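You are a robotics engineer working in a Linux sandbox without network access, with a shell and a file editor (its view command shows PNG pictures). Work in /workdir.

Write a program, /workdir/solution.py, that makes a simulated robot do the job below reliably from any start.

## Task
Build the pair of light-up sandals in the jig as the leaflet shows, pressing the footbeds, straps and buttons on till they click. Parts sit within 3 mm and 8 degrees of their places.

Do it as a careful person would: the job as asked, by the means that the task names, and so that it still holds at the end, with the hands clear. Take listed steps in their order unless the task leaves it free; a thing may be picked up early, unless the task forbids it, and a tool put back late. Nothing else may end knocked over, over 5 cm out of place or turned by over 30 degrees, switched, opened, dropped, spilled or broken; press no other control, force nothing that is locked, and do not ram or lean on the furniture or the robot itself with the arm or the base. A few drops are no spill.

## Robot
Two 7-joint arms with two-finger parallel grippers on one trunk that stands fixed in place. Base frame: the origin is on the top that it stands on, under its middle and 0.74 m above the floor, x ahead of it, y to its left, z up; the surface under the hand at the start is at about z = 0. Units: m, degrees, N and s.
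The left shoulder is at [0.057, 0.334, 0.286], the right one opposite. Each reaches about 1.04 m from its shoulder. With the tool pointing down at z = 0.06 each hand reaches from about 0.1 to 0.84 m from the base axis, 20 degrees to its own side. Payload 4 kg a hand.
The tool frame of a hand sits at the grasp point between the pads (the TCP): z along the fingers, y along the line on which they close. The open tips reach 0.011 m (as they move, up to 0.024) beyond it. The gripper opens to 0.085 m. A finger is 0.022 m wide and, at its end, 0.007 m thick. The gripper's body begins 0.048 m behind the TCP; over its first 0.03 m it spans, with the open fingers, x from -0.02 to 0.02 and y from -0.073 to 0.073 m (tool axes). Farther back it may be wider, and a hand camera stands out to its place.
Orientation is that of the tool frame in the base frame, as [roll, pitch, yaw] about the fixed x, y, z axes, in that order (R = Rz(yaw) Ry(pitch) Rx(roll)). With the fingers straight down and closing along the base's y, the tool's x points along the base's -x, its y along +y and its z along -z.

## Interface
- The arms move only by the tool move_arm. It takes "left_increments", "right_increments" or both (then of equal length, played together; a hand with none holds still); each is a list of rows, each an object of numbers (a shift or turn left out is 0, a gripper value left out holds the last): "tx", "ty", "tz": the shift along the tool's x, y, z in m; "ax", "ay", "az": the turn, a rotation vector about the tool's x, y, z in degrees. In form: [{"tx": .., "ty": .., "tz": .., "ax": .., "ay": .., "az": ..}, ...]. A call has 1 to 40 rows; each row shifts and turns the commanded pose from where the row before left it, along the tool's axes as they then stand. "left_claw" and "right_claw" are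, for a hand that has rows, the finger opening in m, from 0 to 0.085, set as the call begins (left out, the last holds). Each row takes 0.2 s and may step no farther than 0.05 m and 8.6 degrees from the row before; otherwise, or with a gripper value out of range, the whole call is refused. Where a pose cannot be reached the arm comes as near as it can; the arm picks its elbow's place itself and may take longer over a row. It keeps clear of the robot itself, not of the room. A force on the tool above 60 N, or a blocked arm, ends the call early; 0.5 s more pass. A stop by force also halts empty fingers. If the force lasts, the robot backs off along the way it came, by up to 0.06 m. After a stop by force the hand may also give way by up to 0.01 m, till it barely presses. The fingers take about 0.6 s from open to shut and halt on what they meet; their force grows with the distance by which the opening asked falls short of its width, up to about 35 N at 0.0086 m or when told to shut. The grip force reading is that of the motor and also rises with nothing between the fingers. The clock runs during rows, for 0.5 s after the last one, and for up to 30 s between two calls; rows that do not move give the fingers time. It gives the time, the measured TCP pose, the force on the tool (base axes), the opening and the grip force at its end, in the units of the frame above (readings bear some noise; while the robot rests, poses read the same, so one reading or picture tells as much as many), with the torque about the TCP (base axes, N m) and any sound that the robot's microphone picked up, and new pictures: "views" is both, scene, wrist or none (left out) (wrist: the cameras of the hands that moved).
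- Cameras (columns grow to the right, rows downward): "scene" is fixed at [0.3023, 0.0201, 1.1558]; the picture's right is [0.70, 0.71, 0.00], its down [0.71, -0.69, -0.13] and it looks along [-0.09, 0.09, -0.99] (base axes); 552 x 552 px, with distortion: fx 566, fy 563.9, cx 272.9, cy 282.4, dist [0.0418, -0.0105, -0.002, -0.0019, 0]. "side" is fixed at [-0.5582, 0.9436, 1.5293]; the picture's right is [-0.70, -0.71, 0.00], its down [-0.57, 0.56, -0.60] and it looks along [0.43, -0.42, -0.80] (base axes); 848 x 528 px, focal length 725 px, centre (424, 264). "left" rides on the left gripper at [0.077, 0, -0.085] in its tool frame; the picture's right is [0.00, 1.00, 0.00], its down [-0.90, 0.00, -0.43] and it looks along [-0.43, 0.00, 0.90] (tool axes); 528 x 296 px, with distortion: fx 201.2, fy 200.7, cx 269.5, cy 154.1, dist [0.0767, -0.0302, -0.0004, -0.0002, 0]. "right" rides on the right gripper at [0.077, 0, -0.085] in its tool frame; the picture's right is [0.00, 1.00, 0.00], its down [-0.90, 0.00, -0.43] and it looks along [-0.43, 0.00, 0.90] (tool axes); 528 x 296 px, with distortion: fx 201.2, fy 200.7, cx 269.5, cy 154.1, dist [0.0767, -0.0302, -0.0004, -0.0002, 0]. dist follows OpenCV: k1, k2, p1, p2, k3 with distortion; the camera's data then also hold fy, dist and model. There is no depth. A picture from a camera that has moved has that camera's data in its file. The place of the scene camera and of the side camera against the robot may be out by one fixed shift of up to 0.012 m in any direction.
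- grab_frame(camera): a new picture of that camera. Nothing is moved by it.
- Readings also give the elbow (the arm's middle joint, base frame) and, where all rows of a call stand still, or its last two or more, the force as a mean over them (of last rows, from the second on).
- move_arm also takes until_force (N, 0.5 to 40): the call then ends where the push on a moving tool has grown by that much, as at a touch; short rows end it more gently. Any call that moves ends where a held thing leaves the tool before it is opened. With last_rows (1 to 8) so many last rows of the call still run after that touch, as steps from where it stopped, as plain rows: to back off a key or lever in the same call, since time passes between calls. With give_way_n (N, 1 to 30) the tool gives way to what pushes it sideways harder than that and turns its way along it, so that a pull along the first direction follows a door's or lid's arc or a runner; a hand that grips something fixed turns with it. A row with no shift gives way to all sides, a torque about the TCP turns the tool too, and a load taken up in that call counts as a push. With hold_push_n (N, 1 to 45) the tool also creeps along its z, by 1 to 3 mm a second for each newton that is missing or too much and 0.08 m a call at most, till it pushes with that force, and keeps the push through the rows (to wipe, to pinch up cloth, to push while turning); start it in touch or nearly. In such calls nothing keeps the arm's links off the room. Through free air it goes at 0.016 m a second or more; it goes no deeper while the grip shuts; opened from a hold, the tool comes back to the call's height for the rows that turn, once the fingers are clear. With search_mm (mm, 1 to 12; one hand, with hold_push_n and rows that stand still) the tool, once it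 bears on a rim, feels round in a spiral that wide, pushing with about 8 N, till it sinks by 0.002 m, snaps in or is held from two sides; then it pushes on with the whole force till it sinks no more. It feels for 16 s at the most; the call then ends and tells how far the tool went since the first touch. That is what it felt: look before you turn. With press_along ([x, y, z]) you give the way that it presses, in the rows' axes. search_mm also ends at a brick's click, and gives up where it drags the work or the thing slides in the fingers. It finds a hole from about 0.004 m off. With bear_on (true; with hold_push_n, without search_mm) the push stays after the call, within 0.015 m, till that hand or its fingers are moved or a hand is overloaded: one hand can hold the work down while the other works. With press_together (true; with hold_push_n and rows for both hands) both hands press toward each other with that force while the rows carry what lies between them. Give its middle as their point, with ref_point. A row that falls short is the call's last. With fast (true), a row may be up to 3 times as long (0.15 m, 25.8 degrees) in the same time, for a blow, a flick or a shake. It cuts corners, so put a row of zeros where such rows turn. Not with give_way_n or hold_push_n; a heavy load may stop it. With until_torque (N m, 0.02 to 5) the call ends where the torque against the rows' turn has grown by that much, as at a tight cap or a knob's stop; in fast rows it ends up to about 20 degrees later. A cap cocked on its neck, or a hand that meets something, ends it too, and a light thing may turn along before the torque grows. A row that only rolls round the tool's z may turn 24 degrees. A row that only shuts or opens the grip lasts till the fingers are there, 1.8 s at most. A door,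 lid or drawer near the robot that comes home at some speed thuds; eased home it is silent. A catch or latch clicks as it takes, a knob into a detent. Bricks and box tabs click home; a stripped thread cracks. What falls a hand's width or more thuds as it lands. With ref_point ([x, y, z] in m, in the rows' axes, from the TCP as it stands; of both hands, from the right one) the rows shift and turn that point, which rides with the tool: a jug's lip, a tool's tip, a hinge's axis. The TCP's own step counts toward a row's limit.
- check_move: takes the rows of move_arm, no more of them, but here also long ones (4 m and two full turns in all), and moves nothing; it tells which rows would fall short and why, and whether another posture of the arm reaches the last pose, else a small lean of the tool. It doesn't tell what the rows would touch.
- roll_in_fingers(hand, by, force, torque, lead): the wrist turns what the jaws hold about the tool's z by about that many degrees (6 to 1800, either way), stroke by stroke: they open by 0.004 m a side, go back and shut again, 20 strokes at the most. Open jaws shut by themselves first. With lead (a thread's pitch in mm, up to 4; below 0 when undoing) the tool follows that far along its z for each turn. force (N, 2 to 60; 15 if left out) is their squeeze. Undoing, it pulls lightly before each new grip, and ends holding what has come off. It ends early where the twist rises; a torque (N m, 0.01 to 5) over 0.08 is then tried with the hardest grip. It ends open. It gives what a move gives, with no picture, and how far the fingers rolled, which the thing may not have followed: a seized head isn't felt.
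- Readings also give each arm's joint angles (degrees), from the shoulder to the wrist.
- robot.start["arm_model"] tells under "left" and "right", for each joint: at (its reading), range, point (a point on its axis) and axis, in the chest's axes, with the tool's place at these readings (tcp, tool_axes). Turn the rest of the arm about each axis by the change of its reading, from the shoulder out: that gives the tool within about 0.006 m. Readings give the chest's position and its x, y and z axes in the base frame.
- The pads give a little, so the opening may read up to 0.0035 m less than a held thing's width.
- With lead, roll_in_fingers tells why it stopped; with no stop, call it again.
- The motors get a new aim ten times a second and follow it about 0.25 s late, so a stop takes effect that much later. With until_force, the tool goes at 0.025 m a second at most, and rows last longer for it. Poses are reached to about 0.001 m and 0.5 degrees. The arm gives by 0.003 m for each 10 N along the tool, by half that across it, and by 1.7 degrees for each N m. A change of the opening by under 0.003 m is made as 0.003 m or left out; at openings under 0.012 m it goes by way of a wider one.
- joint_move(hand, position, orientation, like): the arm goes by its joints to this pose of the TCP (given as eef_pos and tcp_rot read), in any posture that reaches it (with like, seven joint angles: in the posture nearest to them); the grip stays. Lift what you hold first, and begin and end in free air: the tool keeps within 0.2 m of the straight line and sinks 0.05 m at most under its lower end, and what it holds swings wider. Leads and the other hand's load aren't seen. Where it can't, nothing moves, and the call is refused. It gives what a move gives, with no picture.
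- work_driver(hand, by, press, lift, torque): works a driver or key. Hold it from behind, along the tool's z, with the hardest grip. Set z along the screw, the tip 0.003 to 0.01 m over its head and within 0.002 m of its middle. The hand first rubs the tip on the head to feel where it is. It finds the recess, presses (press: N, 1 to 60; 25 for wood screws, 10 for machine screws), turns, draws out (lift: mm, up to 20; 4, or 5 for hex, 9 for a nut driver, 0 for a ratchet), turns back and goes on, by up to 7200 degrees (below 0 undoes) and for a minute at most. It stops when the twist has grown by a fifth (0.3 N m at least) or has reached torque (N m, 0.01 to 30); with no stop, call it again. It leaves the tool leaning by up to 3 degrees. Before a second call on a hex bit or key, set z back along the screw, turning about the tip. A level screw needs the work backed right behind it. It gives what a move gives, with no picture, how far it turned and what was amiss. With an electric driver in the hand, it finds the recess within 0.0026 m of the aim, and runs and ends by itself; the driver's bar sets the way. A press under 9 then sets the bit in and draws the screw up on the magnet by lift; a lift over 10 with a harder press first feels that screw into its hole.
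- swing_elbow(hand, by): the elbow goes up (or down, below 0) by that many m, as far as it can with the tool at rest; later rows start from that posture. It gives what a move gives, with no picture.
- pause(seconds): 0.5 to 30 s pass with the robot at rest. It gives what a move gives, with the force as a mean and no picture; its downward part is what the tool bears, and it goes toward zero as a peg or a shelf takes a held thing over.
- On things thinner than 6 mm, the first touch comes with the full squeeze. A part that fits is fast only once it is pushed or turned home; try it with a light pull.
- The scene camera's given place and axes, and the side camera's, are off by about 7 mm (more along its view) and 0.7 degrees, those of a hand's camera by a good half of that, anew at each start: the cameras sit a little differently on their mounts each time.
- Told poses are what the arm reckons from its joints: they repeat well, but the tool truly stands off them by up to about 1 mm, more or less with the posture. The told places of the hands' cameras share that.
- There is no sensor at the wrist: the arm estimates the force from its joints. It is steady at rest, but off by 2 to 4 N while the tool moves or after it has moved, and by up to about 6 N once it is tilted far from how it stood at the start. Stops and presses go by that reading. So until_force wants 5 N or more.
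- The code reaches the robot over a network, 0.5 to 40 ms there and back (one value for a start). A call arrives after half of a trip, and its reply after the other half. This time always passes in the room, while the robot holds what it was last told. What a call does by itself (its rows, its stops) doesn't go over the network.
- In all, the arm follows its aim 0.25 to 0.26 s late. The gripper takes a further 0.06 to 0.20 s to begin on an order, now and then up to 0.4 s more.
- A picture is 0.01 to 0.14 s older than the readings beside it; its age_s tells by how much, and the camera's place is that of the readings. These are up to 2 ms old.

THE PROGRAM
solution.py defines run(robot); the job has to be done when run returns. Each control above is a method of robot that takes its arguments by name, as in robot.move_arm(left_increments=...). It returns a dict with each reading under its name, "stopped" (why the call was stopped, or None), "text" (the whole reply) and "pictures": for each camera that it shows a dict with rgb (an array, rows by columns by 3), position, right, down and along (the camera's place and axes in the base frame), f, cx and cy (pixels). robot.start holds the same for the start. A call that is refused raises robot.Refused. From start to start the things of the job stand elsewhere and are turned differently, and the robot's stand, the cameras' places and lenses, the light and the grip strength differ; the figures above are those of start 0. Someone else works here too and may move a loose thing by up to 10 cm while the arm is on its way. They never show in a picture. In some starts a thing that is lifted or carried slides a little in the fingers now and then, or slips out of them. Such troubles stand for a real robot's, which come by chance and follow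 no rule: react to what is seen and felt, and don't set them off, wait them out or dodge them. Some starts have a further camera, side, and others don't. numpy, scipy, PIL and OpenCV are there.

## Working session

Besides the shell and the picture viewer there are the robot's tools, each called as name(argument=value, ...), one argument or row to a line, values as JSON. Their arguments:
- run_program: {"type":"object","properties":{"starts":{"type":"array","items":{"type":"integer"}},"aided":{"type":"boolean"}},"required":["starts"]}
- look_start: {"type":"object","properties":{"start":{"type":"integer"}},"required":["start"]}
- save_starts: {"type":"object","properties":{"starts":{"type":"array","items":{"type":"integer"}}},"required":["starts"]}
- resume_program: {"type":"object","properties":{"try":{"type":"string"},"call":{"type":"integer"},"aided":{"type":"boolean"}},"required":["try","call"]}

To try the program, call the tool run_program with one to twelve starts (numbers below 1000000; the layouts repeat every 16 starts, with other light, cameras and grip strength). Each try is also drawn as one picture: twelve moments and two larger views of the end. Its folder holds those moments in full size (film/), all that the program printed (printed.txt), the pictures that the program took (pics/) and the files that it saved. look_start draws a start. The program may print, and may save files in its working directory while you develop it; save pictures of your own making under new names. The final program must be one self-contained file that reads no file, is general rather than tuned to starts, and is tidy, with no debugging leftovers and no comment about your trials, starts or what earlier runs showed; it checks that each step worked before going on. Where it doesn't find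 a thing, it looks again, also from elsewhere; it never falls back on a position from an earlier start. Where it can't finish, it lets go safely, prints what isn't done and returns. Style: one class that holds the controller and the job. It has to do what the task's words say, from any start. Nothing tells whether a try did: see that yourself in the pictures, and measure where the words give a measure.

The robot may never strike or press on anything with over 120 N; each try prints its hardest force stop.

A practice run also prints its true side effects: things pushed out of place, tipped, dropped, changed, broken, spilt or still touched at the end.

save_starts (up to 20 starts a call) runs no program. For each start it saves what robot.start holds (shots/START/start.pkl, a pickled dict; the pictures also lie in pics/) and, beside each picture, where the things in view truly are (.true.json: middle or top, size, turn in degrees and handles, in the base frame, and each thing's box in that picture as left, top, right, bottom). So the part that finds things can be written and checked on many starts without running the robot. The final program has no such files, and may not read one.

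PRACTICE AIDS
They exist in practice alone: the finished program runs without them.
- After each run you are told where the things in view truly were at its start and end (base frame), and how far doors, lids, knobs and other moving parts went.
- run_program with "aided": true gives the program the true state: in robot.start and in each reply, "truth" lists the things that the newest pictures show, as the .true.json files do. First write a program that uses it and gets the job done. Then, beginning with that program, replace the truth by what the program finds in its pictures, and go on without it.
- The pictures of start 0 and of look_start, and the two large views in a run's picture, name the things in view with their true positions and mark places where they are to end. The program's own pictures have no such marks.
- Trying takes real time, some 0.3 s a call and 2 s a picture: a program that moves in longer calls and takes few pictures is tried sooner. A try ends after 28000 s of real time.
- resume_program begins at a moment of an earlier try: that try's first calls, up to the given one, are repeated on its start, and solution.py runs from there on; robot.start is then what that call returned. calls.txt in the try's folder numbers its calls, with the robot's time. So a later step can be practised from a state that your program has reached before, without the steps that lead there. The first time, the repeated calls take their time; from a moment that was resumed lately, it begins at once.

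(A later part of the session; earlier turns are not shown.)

```bash
cd /workdir && cat src/5_find.py
```

```text
    # ------------------------------------------------------------ finding the jig

    def spot_jig(self, view):
        """The jig's rough pose in this picture and its score: a dark plate with two light nests."""
        cell = 0.004
        xs, ys = np.arange(-0.1, 0.65, cell), np.arange(-0.6, 0.6, cell)
        grid = np.stack([*np.meshgrid(xs, ys), np.full((len(ys), len(xs)), JIG_TOP / 1000)], -1)
        rgb = cv2.remap(view["rgb"], self.project(view, grid).astype(np.float32), None, cv2.INTER_LINEAR)
        grey = rgb.max(2)
        seen = grey > 0
        if seen.mean() < 0.05:
            return 0.0, None
        dark = np.clip(3.6 - 5 * grey / np.median(grey[seen]), -1, 1) * seen
        best = 0.0, None
        for yaw in range(-102, -77, 3):
            def area(outline):
                corners = level(outline, 0) @ turn(Z, yaw).T / (1000 * cell) + 50
                return cv2.fillPoly(np.zeros((101, 101), np.float32), [np.int32(np.round(corners[:, :2]))], 1)

            plate, around = area(oblong(*np.multiply(JIG_HALF, 2))), area(oblong(*np.multiply(JIG_HALF, 2.3)))
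            nests = sum(area(sole_outline(side) + [x, 0]) for side, x in NEST_X.items())
            pattern = sum(weight * mask / mask.sum() for weight, mask in
                          ((0.5, plate - nests), (-0.3, nests), (-0.2, around - plate)))
            score = cv2.filter2D(dark, -1, pattern, borderType=cv2.BORDER_CONSTANT)
            row, column = np.unravel_index(score.argmax(), score.shape)
            if score.max() > best[0]:
                best = float(score.max()), frame([xs[column], ys[row], 0], yaw=yaw)
        return best

    def vantage(self, hands, target, distance, bearing, slant=0):
        """A picture of the target from a wrist camera that has a free sight of it, best at this bearing and lean."""
        paths, costs = [], []
        for yaw in range(-180, 180, 30):
            for lean in (0, 15, -25):
                tool = frame(rot=down(yaw, lean))
                sight = tool[:3, :3] @ turn(Y, -15) @ Z
                if (self.room_gap(target - np.outer(np.arange(0.03, distance, 0.02), sight)) > 0).all():
                    tool[:3, 3] = target - distance * sight - (tool @ CAMERA)[:3, 3]
                    paths.append([tool])
                    costs.append(abs(lean - slant) / 40 + abs(wrap(yaw - bearing)) / 30)
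        reached = paths and self.reach(hands, paths, np.array(costs), TRAVEL_FLOOR - 0.02)
        return self.look(reached[0]) if reached else None

    def find_jig(self, views):
        for attempt in range(5):
            score, pose = best_of([self.spot_jig(view) for view in views])
            self.jig = frame([0.22, 0, 0], yaw=-90) if pose is None else pose
            self.leaflet = self.jig @ frame(0.11 * Y)
            if score > 0.4:
                return
            view = self.vantage(["left"], np.array([0.15, 0.15 * (-1) ** attempt, 0]), 0.5, 45 * attempt)
            views = [self.look("scene")] + [view] * (view is not None)
        raise RuntimeError("the jig isn't to be seen")

    def learn_mount(self, hand, views):
        """How the hand's camera really sits and where the jig is, from the fingers and the jig in these views."""
        def fingers(mount):
            return [(view, view["tool"] @ mount, *view["hiders"][0], []) for view in views]

        def everything(mount, jig):
            return fingers(mount) + [(view, view["tool"] @ mount, self.jig_model, jig, view["hiders"]) for view in views]

        results = []
        for shift in 0.005 * np.vstack([np.zeros(3), np.eye(3), -np.eye(3), 2 * Z, -2 * Z]):
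            guess = self.mount[hand] @ frame(shift)
            delta, quality = self.adjust(lambda d: fingers(guess @ nudge(d)), np.repeat([0.008, 0.002], 3), (12, 6, 3, 2))
            results.append((quality, guess @ nudge(delta)))
        mount, results = best_of(results)[1], []
        sigma = np.array([0.003] * 3 + [0.015] * 3 + [0.01, 0.01, 0.002, 1e-6, 1e-6, 0.1])
        for view in views:
            jig = self.spot_jig(dict(view, camera=view["tool"] @ mount))[1]
            jig = self.jig if jig is None else jig
            delta, quality = self.adjust(lambda d: everything(mount @ nudge(d[:6]), jig @ nudge(d[6:])), sigma,
                                         (8, 8, 5, 3, 2))
            results.append((quality, mount @ nudge(delta[:6]), jig @ nudge(delta[6:])))
        return best_of(results)

    def spot_leaflet(self, views):
        """The score and pose of the leaflet's stand by its print in these views; the origin is under its front edge."""
        sheet, shades, results = leaflet_print(), [], []
        for view in views:
            free = ~self.silhouette(view, view["hiders"], 15) if view["hiders"] else np.ones(view["rgb"].shape[:2])
            shades.append(np.float32(np.dstack([np.log(cv2.blur(view["rgb"].mean(2), (3, 3)) + 10) * free, free])))
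        plane = 0.005 * np.stack([*np.meshgrid(np.arange(-58, 68), np.arange(60)), np.zeros((60, 126))], -1)
        for ahead, yaw in itertools.product(np.arange(0.11, 0.3, 0.004), range(-14, 15, 2)):
            pose, ink, count = self.jig @ frame([0, ahead, 0], yaw=yaw), 0, 0.1
            points = carry(pose @ frame(rot=turn(X, LEAFLET_TILT)), plane)
            for view, shade in zip(views, shades):
                flat = cv2.remap(shade, np.float32(self.project(view, points)), None, cv2.INTER_LINEAR)
                around = cv2.blur(flat, (19, 17))
                ink += (around[..., 0] / (around[..., 1] + 1e-4) * flat[..., 1] - flat[..., 0]).clip(-0.4, 0.4)
                count += flat[..., 1]
            scores = cv2.matchTemplate(ink / np.sqrt(count), sheet, cv2.TM_CCOEFF_NORMED)[0]
            results.append((scores.max(), pose @ frame((0.005 * scores.argmax() - 0.08) * X)))
        return best_of(results)

    def find_leaflet(self, views):
        """Place the leaflet by these views, or else by new ones; gives the views that it took."""
        for bearing in (0, 90, -90, 0):
            score, pose = self.spot_leaflet(views)
            if score > 0.33:
                self.leaflet = pose
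                return views
            view = self.vantage(SIDES, carry(self.jig, np.array([0.02, 0.15, 0.29])), 0.2, bearing)
            views = views + [view] * (view is not None)
        raise RuntimeError("the leaflet isn't to be seen")

    def calibrate(self, hand):
        """Learn how the hand's camera sits from pictures of the jig, and give those pictures."""
        views = []
        for bearings in ((0, 100, -100), (50, -50, 180)):
            views += filter(None, [self.vantage([hand], self.jig[:3, 3], 0.25, bearing) for bearing in bearings])
            quality, mount, jig = self.learn_mount(hand, views) if views else (0, None, None)
            if quality > (0.75 if len(views) < 4 else 0.5):
                self.mount[hand], self.jig = mount, jig
                return [dict(view, camera=view["tool"] @ mount) for view in views]
        raise RuntimeError(f"the {hand} hand's camera doesn't make out the jig")

    # ------------------------------------------------------------ finding the parts

    @staticmethod
    def coloured(view, family):
        """Where the picture has the colours of this family, and the tint of each spot."""
        low, high, least, _ = FAMILIES[family]
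        hue, saturation, value = np.moveaxis(cv2.cvtColor(view["rgb"], cv2.COLOR_RGB2HSV), 2, 0)
        saturation = saturation * value / (value + 15)
        tint = np.dstack([np.cos(np.radians(hue)), np.sin(np.radians(hue)), 0 * hue])
        tint *= np.clip((saturation - 0.1) / 0.4, 0, 1)[..., None]
        return ((hue - low) % 360 < (high - low) % 360) & (saturation > least), tint

    @staticmethod
    def darkness(view, covered):
        """From 0 to 1: how much darker than the ground around it each grey spot is."""
        grey = view["rgb"].max(2)
        plain = (np.ptp(view["rgb"], axis=2) < 0.15 * grey + 8) & ~covered
        bench = np.float32(plain & (grey > 0.6 * np.median(np.append(grey[~covered], 0))))
        around = cv2.blur(grey * bench, (61, 61)) / (cv2.blur(bench, (61, 61)) + 1e-3)
        return np.clip(0.5 + 4 * (0.62 - grey / (around + 1)), 0, 1) * plain

    def patches(self, view, mask, covered):
        """The mask's patches that lie whole on the bench; those close together count as one."""
        _, ids, _, middles = cv2.connectedComponentsWithStats(cv2.dilate(np.uint8(mask), np.ones((5, 5))))
        ids, edge = ids * mask, np.pad(covered[1:-1, 1:-1], 1, constant_values=True)
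        eye, groups, areas = view["camera"][:3, 3], [], np.bincount(ids.ravel())
        for i in sorted(range(1, len(areas)), key=lambda i: -areas[i]):
            place = self.on_level(view, middles[i], 0.01)
            across, ahead, _ = carry(inv(self.jig), place)
            if areas[i] > 3 and abs(across) < 0.65 and -0.38 < ahead < 0.35 and length(place - eye) < 0.55:
                near = [members for first, members in groups if length(first - place) < 0.016]
                near[0].append(i) if near else groups.append((place, [i]))
        for place, members in groups:
            patch = np.isin(ids, members)
            if not (patch & edge).any() and self.room_gap(np.linspace(place, eye, 20)).min() > -0.015:
                yield patch

    @staticmethod
    def cut_out(view, tint, patch, weight=1.0):
        """A window around the patch, with the tints in it and how much each of its spots counts."""
        left, top, width, height = cv2.boundingRect(np.uint8(patch))
        pad = max(width, height) // 3 + 4
        window = (left - pad, top - pad, width + 2 * pad, height + 2 * pad)
        image = np.dstack([tint * cv2.dilate(np.uint8(patch), np.ones((3, 3)))[..., None], np.ones(patch.shape) * weight])
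        image = cv2.blur(cv2.warpAffine(np.float32(image), np.c_[np.eye(2), -np.array(window[:2])], window[2:]), (2, 2))
        return dict(view=view, window=window, seen=image[..., :3], weight=image[..., 3:])

    def lay_over(self, cut, model, pose, centred=False):
        """How well the model's colours cover those in the cut-out; if centred, it is first shifted onto them."""
        view, window, seen = cut["view"], cut["window"], cut["seen"]
        labels = self.draw(view, [(model, pose)], window, int(np.clip(200 // max(window[2:]), 1, 4)))
        drawn = cv2.blur(cv2.resize(TINTS[labels], window[2:], interpolation=cv2.INTER_AREA), (3, 3))
        if length(drawn * cut["weight"]).sum() < 1:
            return 0.0, pose
        if centred:
            ours, theirs = (middle_of(length(image)) + window[:2] for image in (drawn * cut["weight"], seen))
            drawn = cv2.warpAffine(drawn, np.c_[np.eye(2), theirs - ours], window[2:])
            z = carry(pose, model["dots"].mean(0))[2]
            pose = frame(np.subtract(*self.on_level(view, np.array([theirs, ours]), z))) @ pose
        drawn *= cut["weight"]
        return 1 - 1.5 * length(drawn - seen).sum() / (length(drawn) + length(seen)).sum(), pose

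    def recognise(self, view, kinds, tint, patch):
        """(score, kind, pose) for each of these kinds that may be what makes the patch."""
        cut, extent = self.cut_out(view, tint, patch), cv2.boundingRect(np.uint8(patch))[2:]
        for kind in kinds:
            model, turns, guesses = kind["model"], kind["period"] > 30, []
            place = self.on_level(view, middle_of(np.float32(patch)), model["dots"][:, 2].mean()) * [1, 1, 0]
            for yaw in range(0, kind["period"], 12) if turns else [0]:
                pose = frame(place, yaw=yaw) @ frame(-model["dots"].mean(0) * [1, 1, 0])
                size = np.ptp(self.project(view, carry(pose, model["dots"][::3])), axis=0)
                if (abs(size - extent) < 0.3 * size.max() + 3).all():
                    guesses.append(self.lay_over(cut, model, pose, centred=True))
            for overlap, pose in sorted(guesses, key=lambda guess: -guess[0])[:2]:
                if overlap > 0.15:
                    pose, quality = self.fit(view, model, pose, (5, 5, 0, 0, 0, 15 * turns), (4, 3, 2))
                    yield (2 * self.lay_over(cut, model, pose)[0] + quality) / 3, kind, pose

    def recognise_outsole(self, view, kinds, patch):
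        """(score, kind, pose) for each outsole whose round pocket may be this patch."""
        place = self.on_level(view, middle_of(np.float32(patch)), 0.01) * [1, 1, 0]
        scale = view["focal"][0] / length(place - view["camera"][:3, 3])
        if not 0.012 < math.sqrt(patch.sum()) / scale < 0.045:
            return
        spots = np.array([(x, y, BED_FLOOR) for y in (-20, -11, -2, -50, -62) for x in (-18, 0, 18)]) / 1000
        guesses = []
        for yaw in range(0, 360, 4):
            pose = frame(place, yaw=yaw) @ frame([0, -0.0415, 0])
            at = np.float32(self.project(view, carry(pose, spots))).reshape(-1, 3, 2)
            grey = cv2.remap(view["rgb"], at, None, cv2.INTER_LINEAR).min(2)
            guesses.append(((grey[:, ::2].min(1) - grey[:, 1]).mean() / (grey.mean() + 20), pose))
        contrast, pose = best_of(guesses)
        for kind in kinds if contrast > 0.3 else []:
            fitted, quality = self.fit(view, kind["model"], pose, (5, 5, 0, 0, 0, 8), (6, 4, 3, 2))
            yield quality, kind, fitted

    def silhouette(self, view, things, grow):
        return cv2.dilate(np.uint8(self.draw(view, things) > 0), np.ones((grow, grow))) > 0

    def open_bench(self, view):
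        """Where the picture looks onto the bench, rather than the leaflet, a column or the room."""
        spots = np.stack(np.meshgrid(*(np.arange(1.5, size, 4) for size in view["rgb"].shape[1::-1])), -1)
        places = self.on_level(view, spots, 0.008)
        across, ahead, _ = np.moveaxis(carry(inv(self.jig), places), -1, 0)
        clear = (self.room_gap(places) > -0.008) & (across > -0.6) & (ahead > -0.35)
        return cv2.resize(np.float32(clear), view["rgb"].shape[1::-1]) > 0.5

    def detect(self, view):
        """The loose parts that this picture shows."""
        covered, parts = self.silhouette(view, view["hiders"], 7), []
        known = covered | self.silhouette(view, [(self.jig_model["plate"], self.jig), *self.bodies(self.built())], 3)
        for family, (*_, enough) in FAMILIES.items():
            kinds = [kind for kind in self.kinds.values() if kind["family"] == family]
            mask, tint = self.coloured(view, family)
            mask &= covered | ~known
            if family == "dark":
                things = self.bodies([part for part in parts + self.loose if part["kind"]["family"] != family])
                dark = self.darkness(view, known | self.silhouette(view, things + view["hiders"], 3))
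                mask, tint = dark > 0.5, dark[..., None] * Z
            for patch in self.patches(view, mask, covered):
                results = list(self.recognise_outsole(view, kinds, patch) if family == "brown"
                               else self.recognise(view, kinds, tint, patch))
                if results and best_of(results)[0] > enough:
                    score, kind, pose = best_of(results)
                    worth = score - length((pose - view["camera"])[:3, 3]) - 0.5 * (family == "dark")
                    parts.append(dict(kind=kind, pose=pose, worth=worth))
        return parts

    # ------------------------------------------------------------ keeping stock

    @staticmethod
    def bodies(parts):
        return [(part["kind"]["model"], part["pose"]) for part in parts]

    def built(self):
        return [part for sandal in self.sandals.values() for part in sandal.values()]

    @staticmethod
    def overlap(a, b):
        """Whether the middle of one part lies on the other."""
        dots = [np.float32(carry(part["pose"], part["kind"]["model"]["dots"][::4])[:, :2]) for part in (a, b)]
        return length((a["pose"] - b["pose"])[:2, 3]) < 0.12 and any(
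            cv2.pointPolygonTest(cv2.convexHull(p), q.mean(0).tolist(), True) > -0.008 for p, q in (dots, dots[::-1]))

    def take_stock(self, view):
        """Merge the parts in this picture into the list of loose ones, mark that piece of bench as seen, and give them.

        While a part is known to have fallen, nothing new is taken at first sight: it may lie any way up."""
        parts = self.detect(view)
        for part in parts:
            olds = [old for old in self.loose if self.overlap(old, part)]
            if all(part["worth"] > old["worth"] - 0.1 for old in olds) and (olds or not self.fallen):
                self.loose = [old for old in self.loose if not self.overlap(old, part)] + [part]
        cells, eye = carry(self.jig, self.cells), view["camera"][:3, 3]
        free = ~self.silhouette(view, view["hiders"] + self.bodies(self.built()), 25)
        odd = np.max([self.likeness(view["rgb"], paint) for paint in PAINTS if paint != "brown"], axis=0) > 0.7
        odd &= free & self.open_bench(view) & ~self.silhouette(view, view["hiders"] + self.bodies(self.loose), 7)
        odd = self.sample(view, cv2.dilate(cv2.erode(np.uint8(odd), np.ones((3, 3))), np.ones((21, 21))), cells)
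        free = self.sample(view, np.pad(free[15:-15, 15:-15], 15), cells)
        near = np.clip((0.5 - length(cells - eye)) / 0.2, 0, 1)
        near *= self.room_gap(np.linspace(cells + 0.01 * Z, eye, 12)).min(0) > 0
        self.unseen = np.maximum(self.unseen * (1 - 0.9 * free * near), 3 * odd * near * self.interest)
        return parts

    def forget(self, part):
        self.loose = [other for other in self.loose if other is not part]

    def lose(self, place, fallen=False):
        """The part being worked on is somewhere around this place."""
        self.last_place = place * [1, 1, 0]
        self.fallen |= fallen
        around = np.exp(-(length(carry(self.jig, self.cells) - self.last_place) / 0.15) ** 2)
        self.unseen, self.interest = self.unseen + 2 * around, np.maximum(self.interest, around)

    def search(self):
        """Look at the piece of bench that is least known, the nearer to the last place the better; gives the view."""
        cells = carry(self.jig, self.cells)
        self.unseen *= self.room_gap(cells) > 0
        near = np.exp(-(length(cells[:, None] - cells) / 0.09) ** 2)
        best = (near @ self.unseen * (self.unseen > 0) * np.exp(-length(cells - self.last_place) / 0.5)).argmax()
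        self.unseen *= 1 - 0.5 * near[best]
        self.interest *= 1 - 0.7 * near[best]
        view = self.vantage(SIDES, cells[best], 0.29, self.random.uniform(-180, 180))
        if view is not None:
            self.take_stock(view)
        return view

    def stock(self, kind):
        """The likeliest loose parts of this kind, as many as are still needed, and whether that is all of them."""
        count = sum(name == kind["name"] for _, name in self.todo())
        parts = sorted((part for part in self.loose if part["kind"] is kind), key=lambda part: -part["worth"])
        return parts[:count], len(parts) >= count

    def survey(self):
        """Look over the bench till all the parts have been seen."""
        self.last_place = self.jig[:3, 3]
        for _ in range(24):
            if self.unseen.max() < 1.5 and all(self.stock(kind)[1] for kind in self.kinds.values()):
                break
            view = self.search()
            self.last_place = self.last_place if view is None else view["camera"][:3, 3] * [1, 1, 0]

    def find(self, kind):
        """The loose part of this kind that is nearest to the last place; None if there is none."""
        studied = []
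        for _ in range(30):
            if self.stock(kind)[1] and not self.fallen:
                break
            view = self.search()
            if view is not None and (self.fallen or not self.stock(kind)[1]):
                clues = [clue for clue in self.clues(view, kind) if sum(length(clue - old) < 0.03 for old in studied) < 2]
                if clues:
                    studied.append(clues[0])
                    self.study(kind, clues[0])
        self.fallen = False
        return min(self.stock(kind)[0], key=lambda part: length(part["pose"][:3, 3] - self.last_place), default=None)

    # ------------------------------------------------------------ finding a part that lies any way up

    def traces(self, view, kind):
        """The tints in the picture that a stray part of this kind would explain, and how much each spot counts."""
        parts = self.loose + self.built()
        alike = [(part["kind"]["colours"], part["pose"]) for part in parts if part["kind"]["family"] == kind["family"]]
        clear = self.open_bench(view) & ~self.silhouette(view, view["hiders"] + alike, 7)
        behind = self.silhouette(view, view["hiders"] + self.bodies(parts), 3)
        mask, tint = self.coloured(view, kind["family"])
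        if kind["family"] == "dark":
            plate = np.uint8(self.silhouette(view, [(self.jig_model["plate"], self.jig)], 1) & ~behind)
            grounds = [clear & (cv2.erode(ground, np.ones((5, 5))) > 0) for ground in (plate, 1 - plate)]
            dark, clear = sum(self.darkness(view, ~ground) for ground in grounds), grounds[0] | grounds[1]
            mask, tint = cv2.morphologyEx(np.uint8(dark > 0.5), cv2.MORPH_OPEN, np.ones((4, 4))) > 0, dark[..., None] * Z
        mask &= clear
        return tint * mask[..., None], np.where(behind & ~mask, 0.4, 1) * clear

    def clues(self, view, kind):
        """Places at which this picture shows traces of a stray part of this kind, the likeliest first."""
        strength, eye, found = length(self.traces(view, kind)[0]), view["camera"][:3, 3], []
        if kind["paints"]:
            strength *= np.max([self.likeness(view["rgb"], paint) for paint in kind["paints"]], axis=0)
        count, ids = cv2.connectedComponents(cv2.dilate(np.uint8(strength > 0.3), np.ones((7, 7))))
        for i in range(1, count):
            place = self.on_level(view, middle_of(np.float32(strength * (ids == i))), 0.012)
            area = strength[ids == i].sum() * (length(place - eye) / view["focal"][0]) ** 2
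            if area > 3e-5 and length(place - eye) < 0.45:
                found.append((min(area, 3e-4) * math.exp(-length(place - self.last_place) / 0.15), place))
        return [place for _, place in sorted(found, key=lambda clue: -clue[0])]

    def guess_poses(self, kind, cuts, centre):
        """Poses at which the part's colours cover those in the cut-outs: the best for each of several ways up."""
        def overlap(pose, centred=False):
            return np.mean([self.lay_over(cut, kind["colours"], pose @ origin, centred)[0] for cut in cuts])

        origin, guesses = frame(-kind["colours"]["dots"].mean(0)), []
        for up in itertools.product((0, 1, -1), repeat=3):
            if any(up) and math.degrees(math.atan2(up[1], up[0])) % 360 < kind["period"]:
                rot = Rotation.align_vectors([Z], [up])[0].as_matrix()
                poses = [frame(centre, turn(Z, yaw) @ rot) for yaw in range(0, 360, 20)]
                guesses.append(best_of([(overlap(pose, True) + 0.03 * (up == (0, 0, 1)), pose) for pose in poses]))
        for _, pose in sorted(guesses, key=lambda guess: -guess[0])[:6]:
            score = overlap(pose)
            for size in (2, 2, 1, 1, 1, 0.5, 0.5):
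                for step in np.diag(np.repeat([0.002, 0.1], 3)) * size:
                    for moved in (pose @ nudge(step), pose @ nudge(-step)):
                        score, pose = best_of([(score, pose), (overlap(moved), moved)])
            yield pose @ origin

    def cut_around(self, kind, views, place):
        """The middle of the traces that these pictures show near this place, and cut-outs of those traces."""
        size, traces, cuts = length(kind["model"]["dots"] - kind["middle"]).max(), [], []
        grid, votes = place * [1, 1, 0] + 0.003 * np.mgrid[-16:17, -16:17, 1:24].reshape(3, -1).T, 0
        for view in views:
            traces.append((*self.traces(view, kind), view["focal"][0] / length(place - view["camera"][:3, 3])))
            votes += np.sqrt(self.sample(view, cv2.GaussianBlur(length(traces[-1][0]), None, traces[-1][2] * size / 2), grid))
        for view, (tint, weight, scale) in zip(views, traces):
            around = np.stack(np.meshgrid(*map(np.arange, weight.shape[::-1])), -1) - self.project(view, grid[votes.argmax()])
            patch = (length(tint) > 0) & (length(around) < scale * (1.5 * size + 0.005))
            if length(tint)[patch].sum() > 20:
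                cuts.append(self.cut_out(view, tint, patch, weight))
        return grid[votes.argmax()], cuts

    def hole_darkness(self, views, pose):
        """How much darker than its rim the middle of a button's underside looks, if it lies in this pose."""
        points = carry(pose, level(np.vstack([circle(0.001, 8), circle(0.0054, 8)]), 0))
        shades = [np.median(self.sample(view, view["rgb"].max(2), points).reshape(2, -1), axis=1) for view in views
                  if unit(pose[:3, 3] - view["camera"][:3, 3]) @ pose[:3, 2] > 0.3]
        return max((1 - hole / (rim + 1) for hole, rim in shades), default=0.35)

    def locate(self, kind, views, place, guesses):
        """The score and the pose of a stray part of this kind, from pictures of it from several sides."""
        (centre, cuts), pivot, results = self.cut_around(kind, views, place), frame(kind["middle"]), [(0.0, None)]
        others = self.bodies([part for part in self.loose + self.built() if length(part["pose"][:3, 3] - centre) < 0.15])
        flip = pivot @ frame(rot=turn(Y, 180)) @ inv(pivot)
        for guess in [*guesses, *self.guess_poses(kind, cuts, centre)] if len(cuts) > 1 else []:
            def scene(delta):
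                return [(cut["view"], cut["view"]["camera"], kind["model"], guess @ pivot @ nudge(delta) @ inv(pivot),
                         others + cut["view"]["hiders"]) for cut in cuts]

            delta, quality = self.adjust(scene, np.repeat([0.003, 0.1], 3), (6, 4, 3, 2))
            pose = scene(delta)[0][3]
            overlap = np.mean([self.lay_over(cut, kind["colours"], pose)[0] for cut in cuts])
            if "stud" in kind:
                pose = max(pose, pose @ flip, key=lambda pose: self.hole_darkness(views, pose))
            if "reversible" in kind and pose[2, 2] < 0:
                pose = pose @ flip
            flat = abs(pose[2, :3]).max() > 0.985 and abs(carry(pose, kind["model"]["dots"])[:, 2].min()) < 0.003
            results.append(((2 * overlap + quality) / 3 + 0.01 * pose[2, 2] + 0.04 * flat, pose))
        return best_of(results)

    def study(self, kind, place):
        """Look at this place from three sides, and take a part of this kind into stock however it lies there."""
        bearing, distance = self.random.uniform(0, 120), 0.18 + 0.4 * np.ptp(kind["model"]["dots"])
        views = [view for k in range(3) if (view := self.vantage(SIDES, place, distance, bearing + 120 * k, -25))]
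        guesses = [part["pose"] for view in views for part in self.take_stock(view) if part["kind"] is kind]
        score, pose = self.locate(kind, views, place, guesses) if len(views) > 1 else (0.0, None)
        if score > 0.42:
            pose = raised(pose, -carry(pose, kind["model"]["dots"])[:, 2].min(initial=0))
            centre = middle(kind, pose)
            if pose[2, 2] > 0.98 and centre[2] < kind["middle"][2] + 0.004:
                pose = frame(centre * [1, 1, 0], yaw=heading(pose)) @ frame(-kind["middle"] * [1, 1, 0])
            self.loose.append(dict(kind=kind, pose=pose, worth=1.0 if on_bench(pose) else 2.0))
            self.last_place, self.fallen = centre * [1, 1, 0], False
```

```bash
cd /workdir && cat src/6_pick.py
```

```text
    # ------------------------------------------------------------ planning a grip

    def obstacles(self, parts, around):
        """Points on the jig and on these parts within the gripper's span of a place."""
        dots = np.vstack([carry(pose, model["dots"]) for model, pose in [(self.jig_model, self.jig), *self.bodies(parts)]])
        return dots[length((dots - around)[:, :2]) < np.minimum(0.11 + 2 * dots[:, 2], 0.2)]

    @staticmethod
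    def finger_room(tool, width, dots):
        """Least distance of these points from the gripper as it straddles something of this width."""
        half, tip = width / 2 + MARGIN, tip_reach(width)
        x, y, z = carry(inv(tool), dots).T
        boxes = [(0, 0.011, half + 0.008, tip), (0, 0.009, half + 0.019, tip - 0.014), (0, 0.02, half + 0.032, tip - 0.036),
                 (0, 0.04, 0.073, -0.048), (0.078, 0.023, 0.025, -0.072), (-0.04, 0.028, 0.03, -0.097)]
        return math.sqrt(min(((abs(x - ahead) - deep).clip(0) ** 2 + (abs(y) - wide).clip(0) ** 2
                              + (z - end).clip(0) ** 2).min(initial=0.01) for ahead, deep, wide, end in boxes))

    def fitting_holds(self, kind, poses, dots):
        """The holds in which a part that stands upright in one of these poses can be taken and then fitted.

        A hold has a cost, the tool's pose, the part's width, the span to be straddled, and the turn that the closing
        fingers give the part."""
        point, width, along_x = kind["grip"]
        for pose, yaw in itertools.product(poses, (0, 180)):
            options = []
            for offset in (0, 0.004, -0.004):
                tool = pose @ frame(point, down(yaw + 90 * along_x)) @ frame([offset, 0, -tip_reach(width)])
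                room = self.finger_room(tool, width, dots)
                if room > 0.001:
                    options.append((150 * abs(offset) + 2 * math.exp(-room / 0.004), tool))
            if options:
                cost, tool = min(options, key=lambda option: option[0])
                yield dict(cost=cost, tool=tool, width=width, span=width, turn=frame(), final=True)

    def fetching_holds(self, kind, pose, dots, skews):
        """The holds in which a part can be taken however it lies, to be set down more nearly upright."""
        own = carry(pose, kind["model"]["dots"])
        for (point, width, along_x), yaw, skew, lean in itertools.product(
                kind["handles"], range(0, 360, min(kind["period"], 180)), skews, (0, 14, -14, 26, -26, 38, 47, *LEANS)):
            handle, tip, span = carry(pose, point), tip_reach(width), width + 0.0005 * abs(skew)
            swing = frame(handle, yaw=skew) @ frame(-handle)
            axis = (swing @ pose)[:3, :3] @ turn(Z, yaw + 90 * along_x) @ Y
            slope, options = math.degrees(math.asin(np.clip(axis[2], -1, 1))), []
            rot = down(math.degrees(math.atan2(-axis[0], axis[1]))) @ turn(X, -slope) @ turn(Y, lean)
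            wanted = upright_lean(rot.T @ (swing @ pose)[:3, :3])
            cost = abs(lean) / 36 + abs(slope) / 20 + abs(skew) / 20 + abs(wanted - np.clip(wanted, *LEANS)) / 12
            for offset, depth in itertools.product((0, 0.004, -0.004, 0.008, -0.008), (0.007, 0.002, -0.001)):
                tool = frame(handle, rot) @ frame([offset, 0, depth - tip])
                tool = raised(tool, max(own[:, 2].min() + 0.002 - tip_height(tool, width), 0))
                x, _, z = carry(inv(tool), handle)
                inset = min(0.0095 - abs(x), tip - z)
                if abs(slope) < 35 and inset > -0.0015 and span + 2 * MARGIN < OPEN:
                    options.append((cost + 100 * abs(x) + math.exp(-inset / 0.002), tool))
            for cost, tool in sorted(options, key=lambda option: option[0]):
                _, y, z = carry(inv(tool), own).T
                near = np.vstack([dots, own[(abs(y) > span / 2 + 0.002) & (z < tip - 0.014) | (z < -0.045)]])
                room = self.finger_room(tool, span, near)
                if room > 0.001 and self.finger_room(raised(tool, 0.02), span, near) > 0.001:
                    yield dict(cost=cost + 2 * math.exp(-room / 0.004), tool=tool, width=width, span=span, turn=swing,
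                               final=False)
                    break

    def seat(self, side, kind):
        """Where a part belongs."""
        sandal = self.sandals[side]
        if "stud" in kind:
            strap = sandal[kind["stud"]]
            return strap["pose"] @ frame((kind["seat"] - strap["kind"]["seat"]) * Z)
        if sandal:
            return sandal[side + " outsole"]["pose"] @ frame(kind["seat"])
        return self.jig @ frame(np.array([NEST_X[side], 0, NEST_FLOOR]) / 1000)

    def ways_in(self, side, kind, grip):
        """Paths of the tool down to the part's seat, for a part that lies so in the hand, and how crowded they are.

        Fingers well behind their proper place would catch on the outsole's rim, which narrows toward the heel."""
        seat, support = self.seat(side, kind), self.sandals[side].get(kind.get("stud"))
        dots = self.obstacles([part for part in self.built() if part is not support], seat[:3, 3])
        tools, (point, width, _) = [twin @ inv(grip) for twin in twins(kind, seat)], kind["grip"]
        rooms = np.array([self.finger_room(raised(tool, 0 if kind["force"] else kind["inside"]), width, dots)
                          for tool in tools])
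        behind = [(inv(seat) @ tool)[1, 3] < point[1] - 0.0065 for tool in tools]
        return ([[raised(tool, LIFT - seat[2, 3]), tool] for tool in tools],
                np.where(behind, np.inf, 2 * np.exp(-rooms / 0.004)))

    def onward_costs(self, side, kind, grips):
        """For each hand and each of these grips, the cost of taking the part to its seat."""
        paths, crowding = (np.concatenate(column) for column in zip(*(self.ways_in(side, kind, grip) for grip in grips)))
        return np.array([(self.rank(hand, paths, kind["grip"][1])[0] + crowding).reshape(len(grips), -1).min(1)
                         for hand in SIDES])

    def approach(self, side, part):
        """Bring a hand above the part, if possible in a hold in which it can fit it; gives the hand and the hold.

        The hold also tells how the part lies between the open fingers, and between the closed ones."""
        kind, pose = part["kind"], part["pose"]
        dots = self.obstacles([other for other in self.loose + self.built() if other is not part], pose[:3, 3])
        for holds in (self.fitting_holds(kind, twins(kind, pose) if side and on_bench(pose) else [], dots),
                      self.fetching_holds(kind, pose, dots, [0]), self.fetching_holds(kind, pose, dots, [18, -18, 32, -32])):
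            holds = [dict(hold, lie=inv(hold["tool"]) @ pose, grip=inv(hold["tool"]) @ hold["turn"] @ pose) for hold in holds
                     if all(length(twist(inv(hold["tool"]) @ tool) * np.repeat([20, 1], 3)) > 0.3 for tool in self.shunned)]
            if holds:
                costs, tools, spans, grips = ([hold[key] for hold in holds] for key in ("cost", "tool", "span", "grip"))
                costs = np.array(costs) + (self.onward_costs(side, kind, grips) if holds[0]["final"] else 0)
                reached = self.reach(SIDES, [[raised(tool, LIFT), tool] for tool in tools], costs,
                                     openings=np.array(spans) + 2 * MARGIN)
                if reached:
                    return reached[0], holds[reached[1]]
        self.shunned, self.hindrance = [], self.neighbour(part)
        if self.hindrance is None:
            self.forget(part)
            self.lose(pose[:3, 3], fallen=not on_bench(pose))
        raise RuntimeError("no hand can get at it")

    def neighbour(self, part):
        """One of the loose parts that stand closest and highest around this one, or None."""
        options = [(0.0, None)]
        for other in self.loose:
            dots = carry(other["pose"], other["kind"]["model"]["dots"]) - middle(part["kind"], part["pose"])
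            if other is not part:
                options.append(((0.045 + 2 * dots[:, 2] - length(dots[:, :2])).max() * self.random.uniform(0.3, 1), other))
        return best_of(options)[1]

    # ------------------------------------------------------------ picking up and putting down

    def look_again(self, hand, part):
        """The part as a new picture shows it, or None."""
        view, kind = self.look(hand), part["kind"]
        self.forget(part)
        self.take_stock(view)
        for other in self.loose:
            if other["kind"] is kind and length((other["pose"] - part["pose"])[:3, 3]) < 0.02:
                return other
        pose, quality = self.fit(view, kind["model"], part["pose"], (3, 3, 0, 0, 0, 5 * (kind["period"] > 30)))
        if quality < 0.6 or any(self.overlap(other, part) for other in self.loose):
            return None
        self.loose.append(dict(part, pose=pose))
        return self.loose[-1]

    def hover(self, side, part):
        """Hold open fingers above the part, seen anew if it can be; gives the part, the hand and the hold."""
        for _ in range(4):
            hand, hold = self.approach(side, part)
            self.straddle = hold["span"] + 2 * MARGIN
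            self.move(hand, claw=self.straddle, rest=2)
            seen = self.look_again(hand, part) if on_bench(part["pose"]) else part
            if seen is None and any(self.overlap(other, part) for other in self.loose):
                break
            part = seen or part
            part["pose"] = min(twins(part["kind"], part["pose"]),
                               key=lambda pose: length(twist(inv(self.aim[hand] @ hold["lie"]) @ pose)[3:]))
            tool = part["pose"] @ inv(hold["lie"])
            miss = twist(inv(self.aim[hand]) @ raised(tool, LIFT))
            dots = self.obstacles([other for other in self.loose + self.built() if other is not part], tool[:3, 3])
            if length(miss[:3]) < 0.008 and length(miss[3:]) < 0.27 and self.finger_room(tool, hold["span"], dots) > 0.0005:
                return part, hand, hold
        self.lose(part["pose"][:3, 3])
        raise RuntimeError("it isn't where it was")

    def look_closely(self, hand, part):
        """The part with its pose as it is seen from just above; raises if it isn't there."""
        kind, pose, sure = part["kind"], part["pose"], any(part is other for other in self.loose)
        pose, quality = self.fit(self.look(hand), kind["model"], pose, (2, 2, 0, 0, 0, 6 * (kind["period"] > 30)),
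                                 (5, 3, 2) if sure else (8, 5, 3, 2))
        if quality < (0.4 if sure else 0.55):
            self.rise(hand)
            pose, part = part["pose"], sure and self.look_again(hand, part)
            if not part or length((part["pose"] - pose)[:3, 3]) > 0.002:
                self.lose(pose[:3, 3])
                raise RuntimeError("it isn't where it was")
        part["pose"] = pose
        return part

    def pick(self, side, part):
        """Take the part up; tells whether the grip is one in which it can be fitted."""
        self.last_place = part["pose"][:3, 3]
        part, hand, hold = self.hover(side, part)
        kind, tool = part["kind"], part["pose"] @ inv(hold["lie"])
        self.shunned.append(tool)
        above = carry(part["pose"], kind["model"]["dots"])[:, 2].max() - tip_height(tool, hold["span"]) + 0.016
        touched = self.move(hand, raised(tool, above), rest=1, until_force=7)
        if not touched and on_bench(part["pose"]):
            part = self.look_closely(hand, part)
            tool = part["pose"] @ inv(hold["lie"])
            self.move(hand, raised(tool, above))
        self.forget(part)
        if touched or self.move(hand, tool, step=0.004, until_force=7) or not self.grasp(hand, kind, hold, tool):
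            self.lose(part["pose"][:3, 3], fallen=True)
            raise RuntimeError("the fingers didn't get hold of it")
        self.move(hand, raised(self.aim[hand], 0.01), step=0.004)
        self.rise(hand)
        if hold["final"]:
            self.see_load(self.look(hand))
        return hold["final"]

    def grasp(self, hand, kind, hold, tool):
        """Close the fingers, which are meant to be at this tool pose; tells whether they hold the part.

        As a soft part gives way the robot may take it for lost and halt the fingers; they are then told anew."""
        claw = hold["width"] - SQUEEZE
        for _ in range(6):
            before = self.opening(hand)
            if self.move(hand, claw=claw, rest=3):
                claw = min(claw, self.opening(hand) - LEAST_STROKE)
            elif abs(self.opening(hand) - before) < 0.0004:
                break
        if self.is_empty(hand) or self.opening(hand) > hold["width"] + 0.005:
            return False
        grip = nudge(twist(inv(self.tool(hand)) @ tool) * [1, 0, 1, 0, 1, 0]) @ hold["grip"]
        self.held = dict(hand=hand, kind=kind, grip=grip, width=hold["width"], gap=self.opening(hand), trusted=True)
        self.straddle = hold["width"] + 2 * MARGIN
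        self.feel_load()
        return True

    def is_empty(self, hand):
        return self.reading[hand + "_finger_force"] < 1.5 or self.opening(hand) < 0.0012

    def feel_load(self):
        """Follow the held part as it squashes or springs back between the fingers; raises if it is gone."""
        held, hand = self.held, self.held["hand"]
        force, gap = self.reading[hand + "_finger_force"], self.opening(hand)
        if self.is_empty(hand):
            self.held = None
            self.lose(self.tool(hand)[:3, 3], fallen=True)
            raise RuntimeError("it slipped out of the fingers")
        grip = raised(held["grip"], tip_reach(gap) - tip_reach(held["gap"]))
        share = min((gap + force / PAD_STIFFNESS) / held["width"], 1)
        held.update(grip=grip, gap=gap, model=squashed(held["kind"]["model"], grip, share))

    def see_load(self, view):
        """Update how the part lies in the hand from this picture; gives how far it has shifted."""
        held, tool = self.held, view["tool"]
        dots, before = held["model"]["dots"], tool @ held["grip"]
        spread = ((0.7, 0.5, 0.1, 0.2, 0.4, 1) if held["kind"]["period"] == 360 else
                  (0.7, 0.03, 0.05, 0.03, 0.2, 0.4 if np.ptp(dots) > 0.045 else 0.03))
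        pose, quality = self.fit(view, held["model"], before, spread, (4, 3, 2), tool @ frame(tip_reach(held["gap"]) * Z))
        if quality < 0.3:
            return 0.0
        held["grip"], view["hiders"][1] = inv(tool) @ pose, (held["model"], pose)
        return length(carry(pose, dots) - carry(before, dots)).max()

    def let_go(self, hand):
        self.held = None
        self.move(hand, claw=max(self.straddle, self.opening(hand)), rest=2)
        self.rise(hand)

    def rise(self, hand):
        """Go straight up, slowly at first, to the height for travelling."""
        centres, radii = self.balls(hand, self.joints(hand)[None], self.opening(hand))
        missing = LIFT - (centres[0, :, 2] - radii).min()
        if missing > 0.006:
            heights = np.r_[0.004, 0.009, 0.015, np.arange(0.03, missing, 0.02), missing, missing].clip(0, missing)
            self.play(hand, [raised(self.aim[hand], height) for height in heights])

    def get_clear(self):
        """Free the working hand from whatever it was doing; it keeps what it holds properly."""
        if self.active and not self.held and self.reading[self.active + "_finger_force"] > 1:
            self.let_go(self.active)
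        elif self.active:
            self.rise(self.active)

    def free_poses(self, kind, rest):
        """Poses on the bench in which a part that rests so would lie clear of everything, with their costs."""
        tree = cKDTree(np.vstack([carry(pose, model["dots"])[:, :2] for model, pose in
                                  [(self.jig_model, self.jig), *self.bodies(self.loose + self.built())]]))
        dots = carry(rest, kind["model"]["dots"][::len(kind["model"]["dots"]) // 60 + 1])
        for cell, unseen in zip(self.cells, self.unseen):
            place = carry(self.jig, cell) * [1, 1, 0]
            if abs(cell[1]) < 0.25 and abs(cell[0]) < 0.55 and abs(cell[:2]).max() > 0.12:
                spans = [length((place - arm["shoulder"])[:2]) for arm in self.arms.values()]
                for yaw in range(0, 360, 45):
                    points = carry(frame(place, yaw=yaw), dots)
                    room = min(tree.query(points[:, :2])[0].min(), self.room_gap(points).min())
                    if room > 0.015:
                        awkward = sum(max(0.3 - span, span - 0.62, 0) for span in spans)
                        yield 10 * awkward + unseen + 2 * math.exp(-room / 0.02), frame(place, yaw=yaw) @ rest

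    def set_aside(self, side):
        """Put the held part down on a free spot, as nearly upright as the hand can lean.

        If it is upright and meant for a side, the spot is one from which a hand can take it to its seat."""
        hand, kind, grip, width = (self.held[key] for key in ("hand", "kind", "grip", "width"))
        wanted = upright_lean(grip)
        for attempt in range(8):
            lean = np.clip(wanted, *np.multiply(LEANS, 1 - attempt // 2 * 0.2))
            rest = frame(rot=down(0, lean)) @ grip
            upright, dots = abs(lean - wanted) < 10, carry(rest, kind["model"]["dots"])
            rest = frame([*-dots.mean(0)[:2], -dots[:, 2].min()]) @ rest
            above = max(-tip_height(rest @ inv(grip), width), 0)
            spots = sorted(self.free_poses(kind, rest), key=lambda spot: spot[0] + self.random.uniform(0, 0.5 + attempt))
            paths, costs, regrips = [], [], []
            for cost, pose in spots[:120]:
                tool, dots = raised(pose @ inv(grip), above), self.obstacles(self.loose + self.built(), pose[:3, 3])
                flat = frame(pose[:3, 3] * [1, 1, 0], yaw=heading(pose))
                holds = list(self.fitting_holds(kind, [flat], dots))
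                if len(holds) == 2 and self.finger_room(tool, width, dots) > 0.006:
                    paths.append([raised(tool, LIFT), tool])
                    costs.append(cost + holds[0]["cost"])
                    regrips += [[raised(hold["tool"], LIFT), hold["tool"]] for hold in holds]
                    next_grips = [inv(hold["tool"]) @ flat for hold in holds]
            if paths and side and upright:
                again = np.array([self.rank(other, regrips, OPEN)[0].reshape(-1, 2) for other in SIDES])
                costs = costs + (again + self.onward_costs(side, kind, next_grips)[:, None]).min((0, 2)).clip(0, 20)
            reached = paths and self.reach([hand], paths, np.array(costs))
            if reached and self.put_down(paths[reached[1]][1], upright):
                return
        raise RuntimeError("there is no free spot for it")

    def put_down(self, tool, upright):
        """Lower the held part to the bench and let go of it, unless a new picture shows something in the way."""
        hand, kind, width, pose = self.held["hand"], self.held["kind"], self.held["width"], tool @ self.held["grip"]
        self.take_stock(self.look(hand))
        dots = self.obstacles(self.loose, tool[:3, 3])
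        gap = cKDTree(carry(pose, kind["model"]["dots"])[:, :2]).query(dots[:, :2])[0].min(initial=1)
        if gap < 0.008 or self.finger_room(tool, width, dots) < 0.003:
            return False
        self.move(hand, raised(tool, 0.025))
        self.move(hand, raised(tool, -0.006), step=0.003, until_force=5)
        self.last_place = pose[:3, 3] * [1, 1, 0]
        if upright and self.held["trusted"] and abs(self.tool(hand) - tool)[2, 3] < 0.004:
            self.loose.append(dict(kind=kind, pose=frame(self.last_place, yaw=heading(pose)), worth=1.0))
        else:
            self.lose(self.last_place, fallen=True)
        self.let_go(hand)
        return True
```

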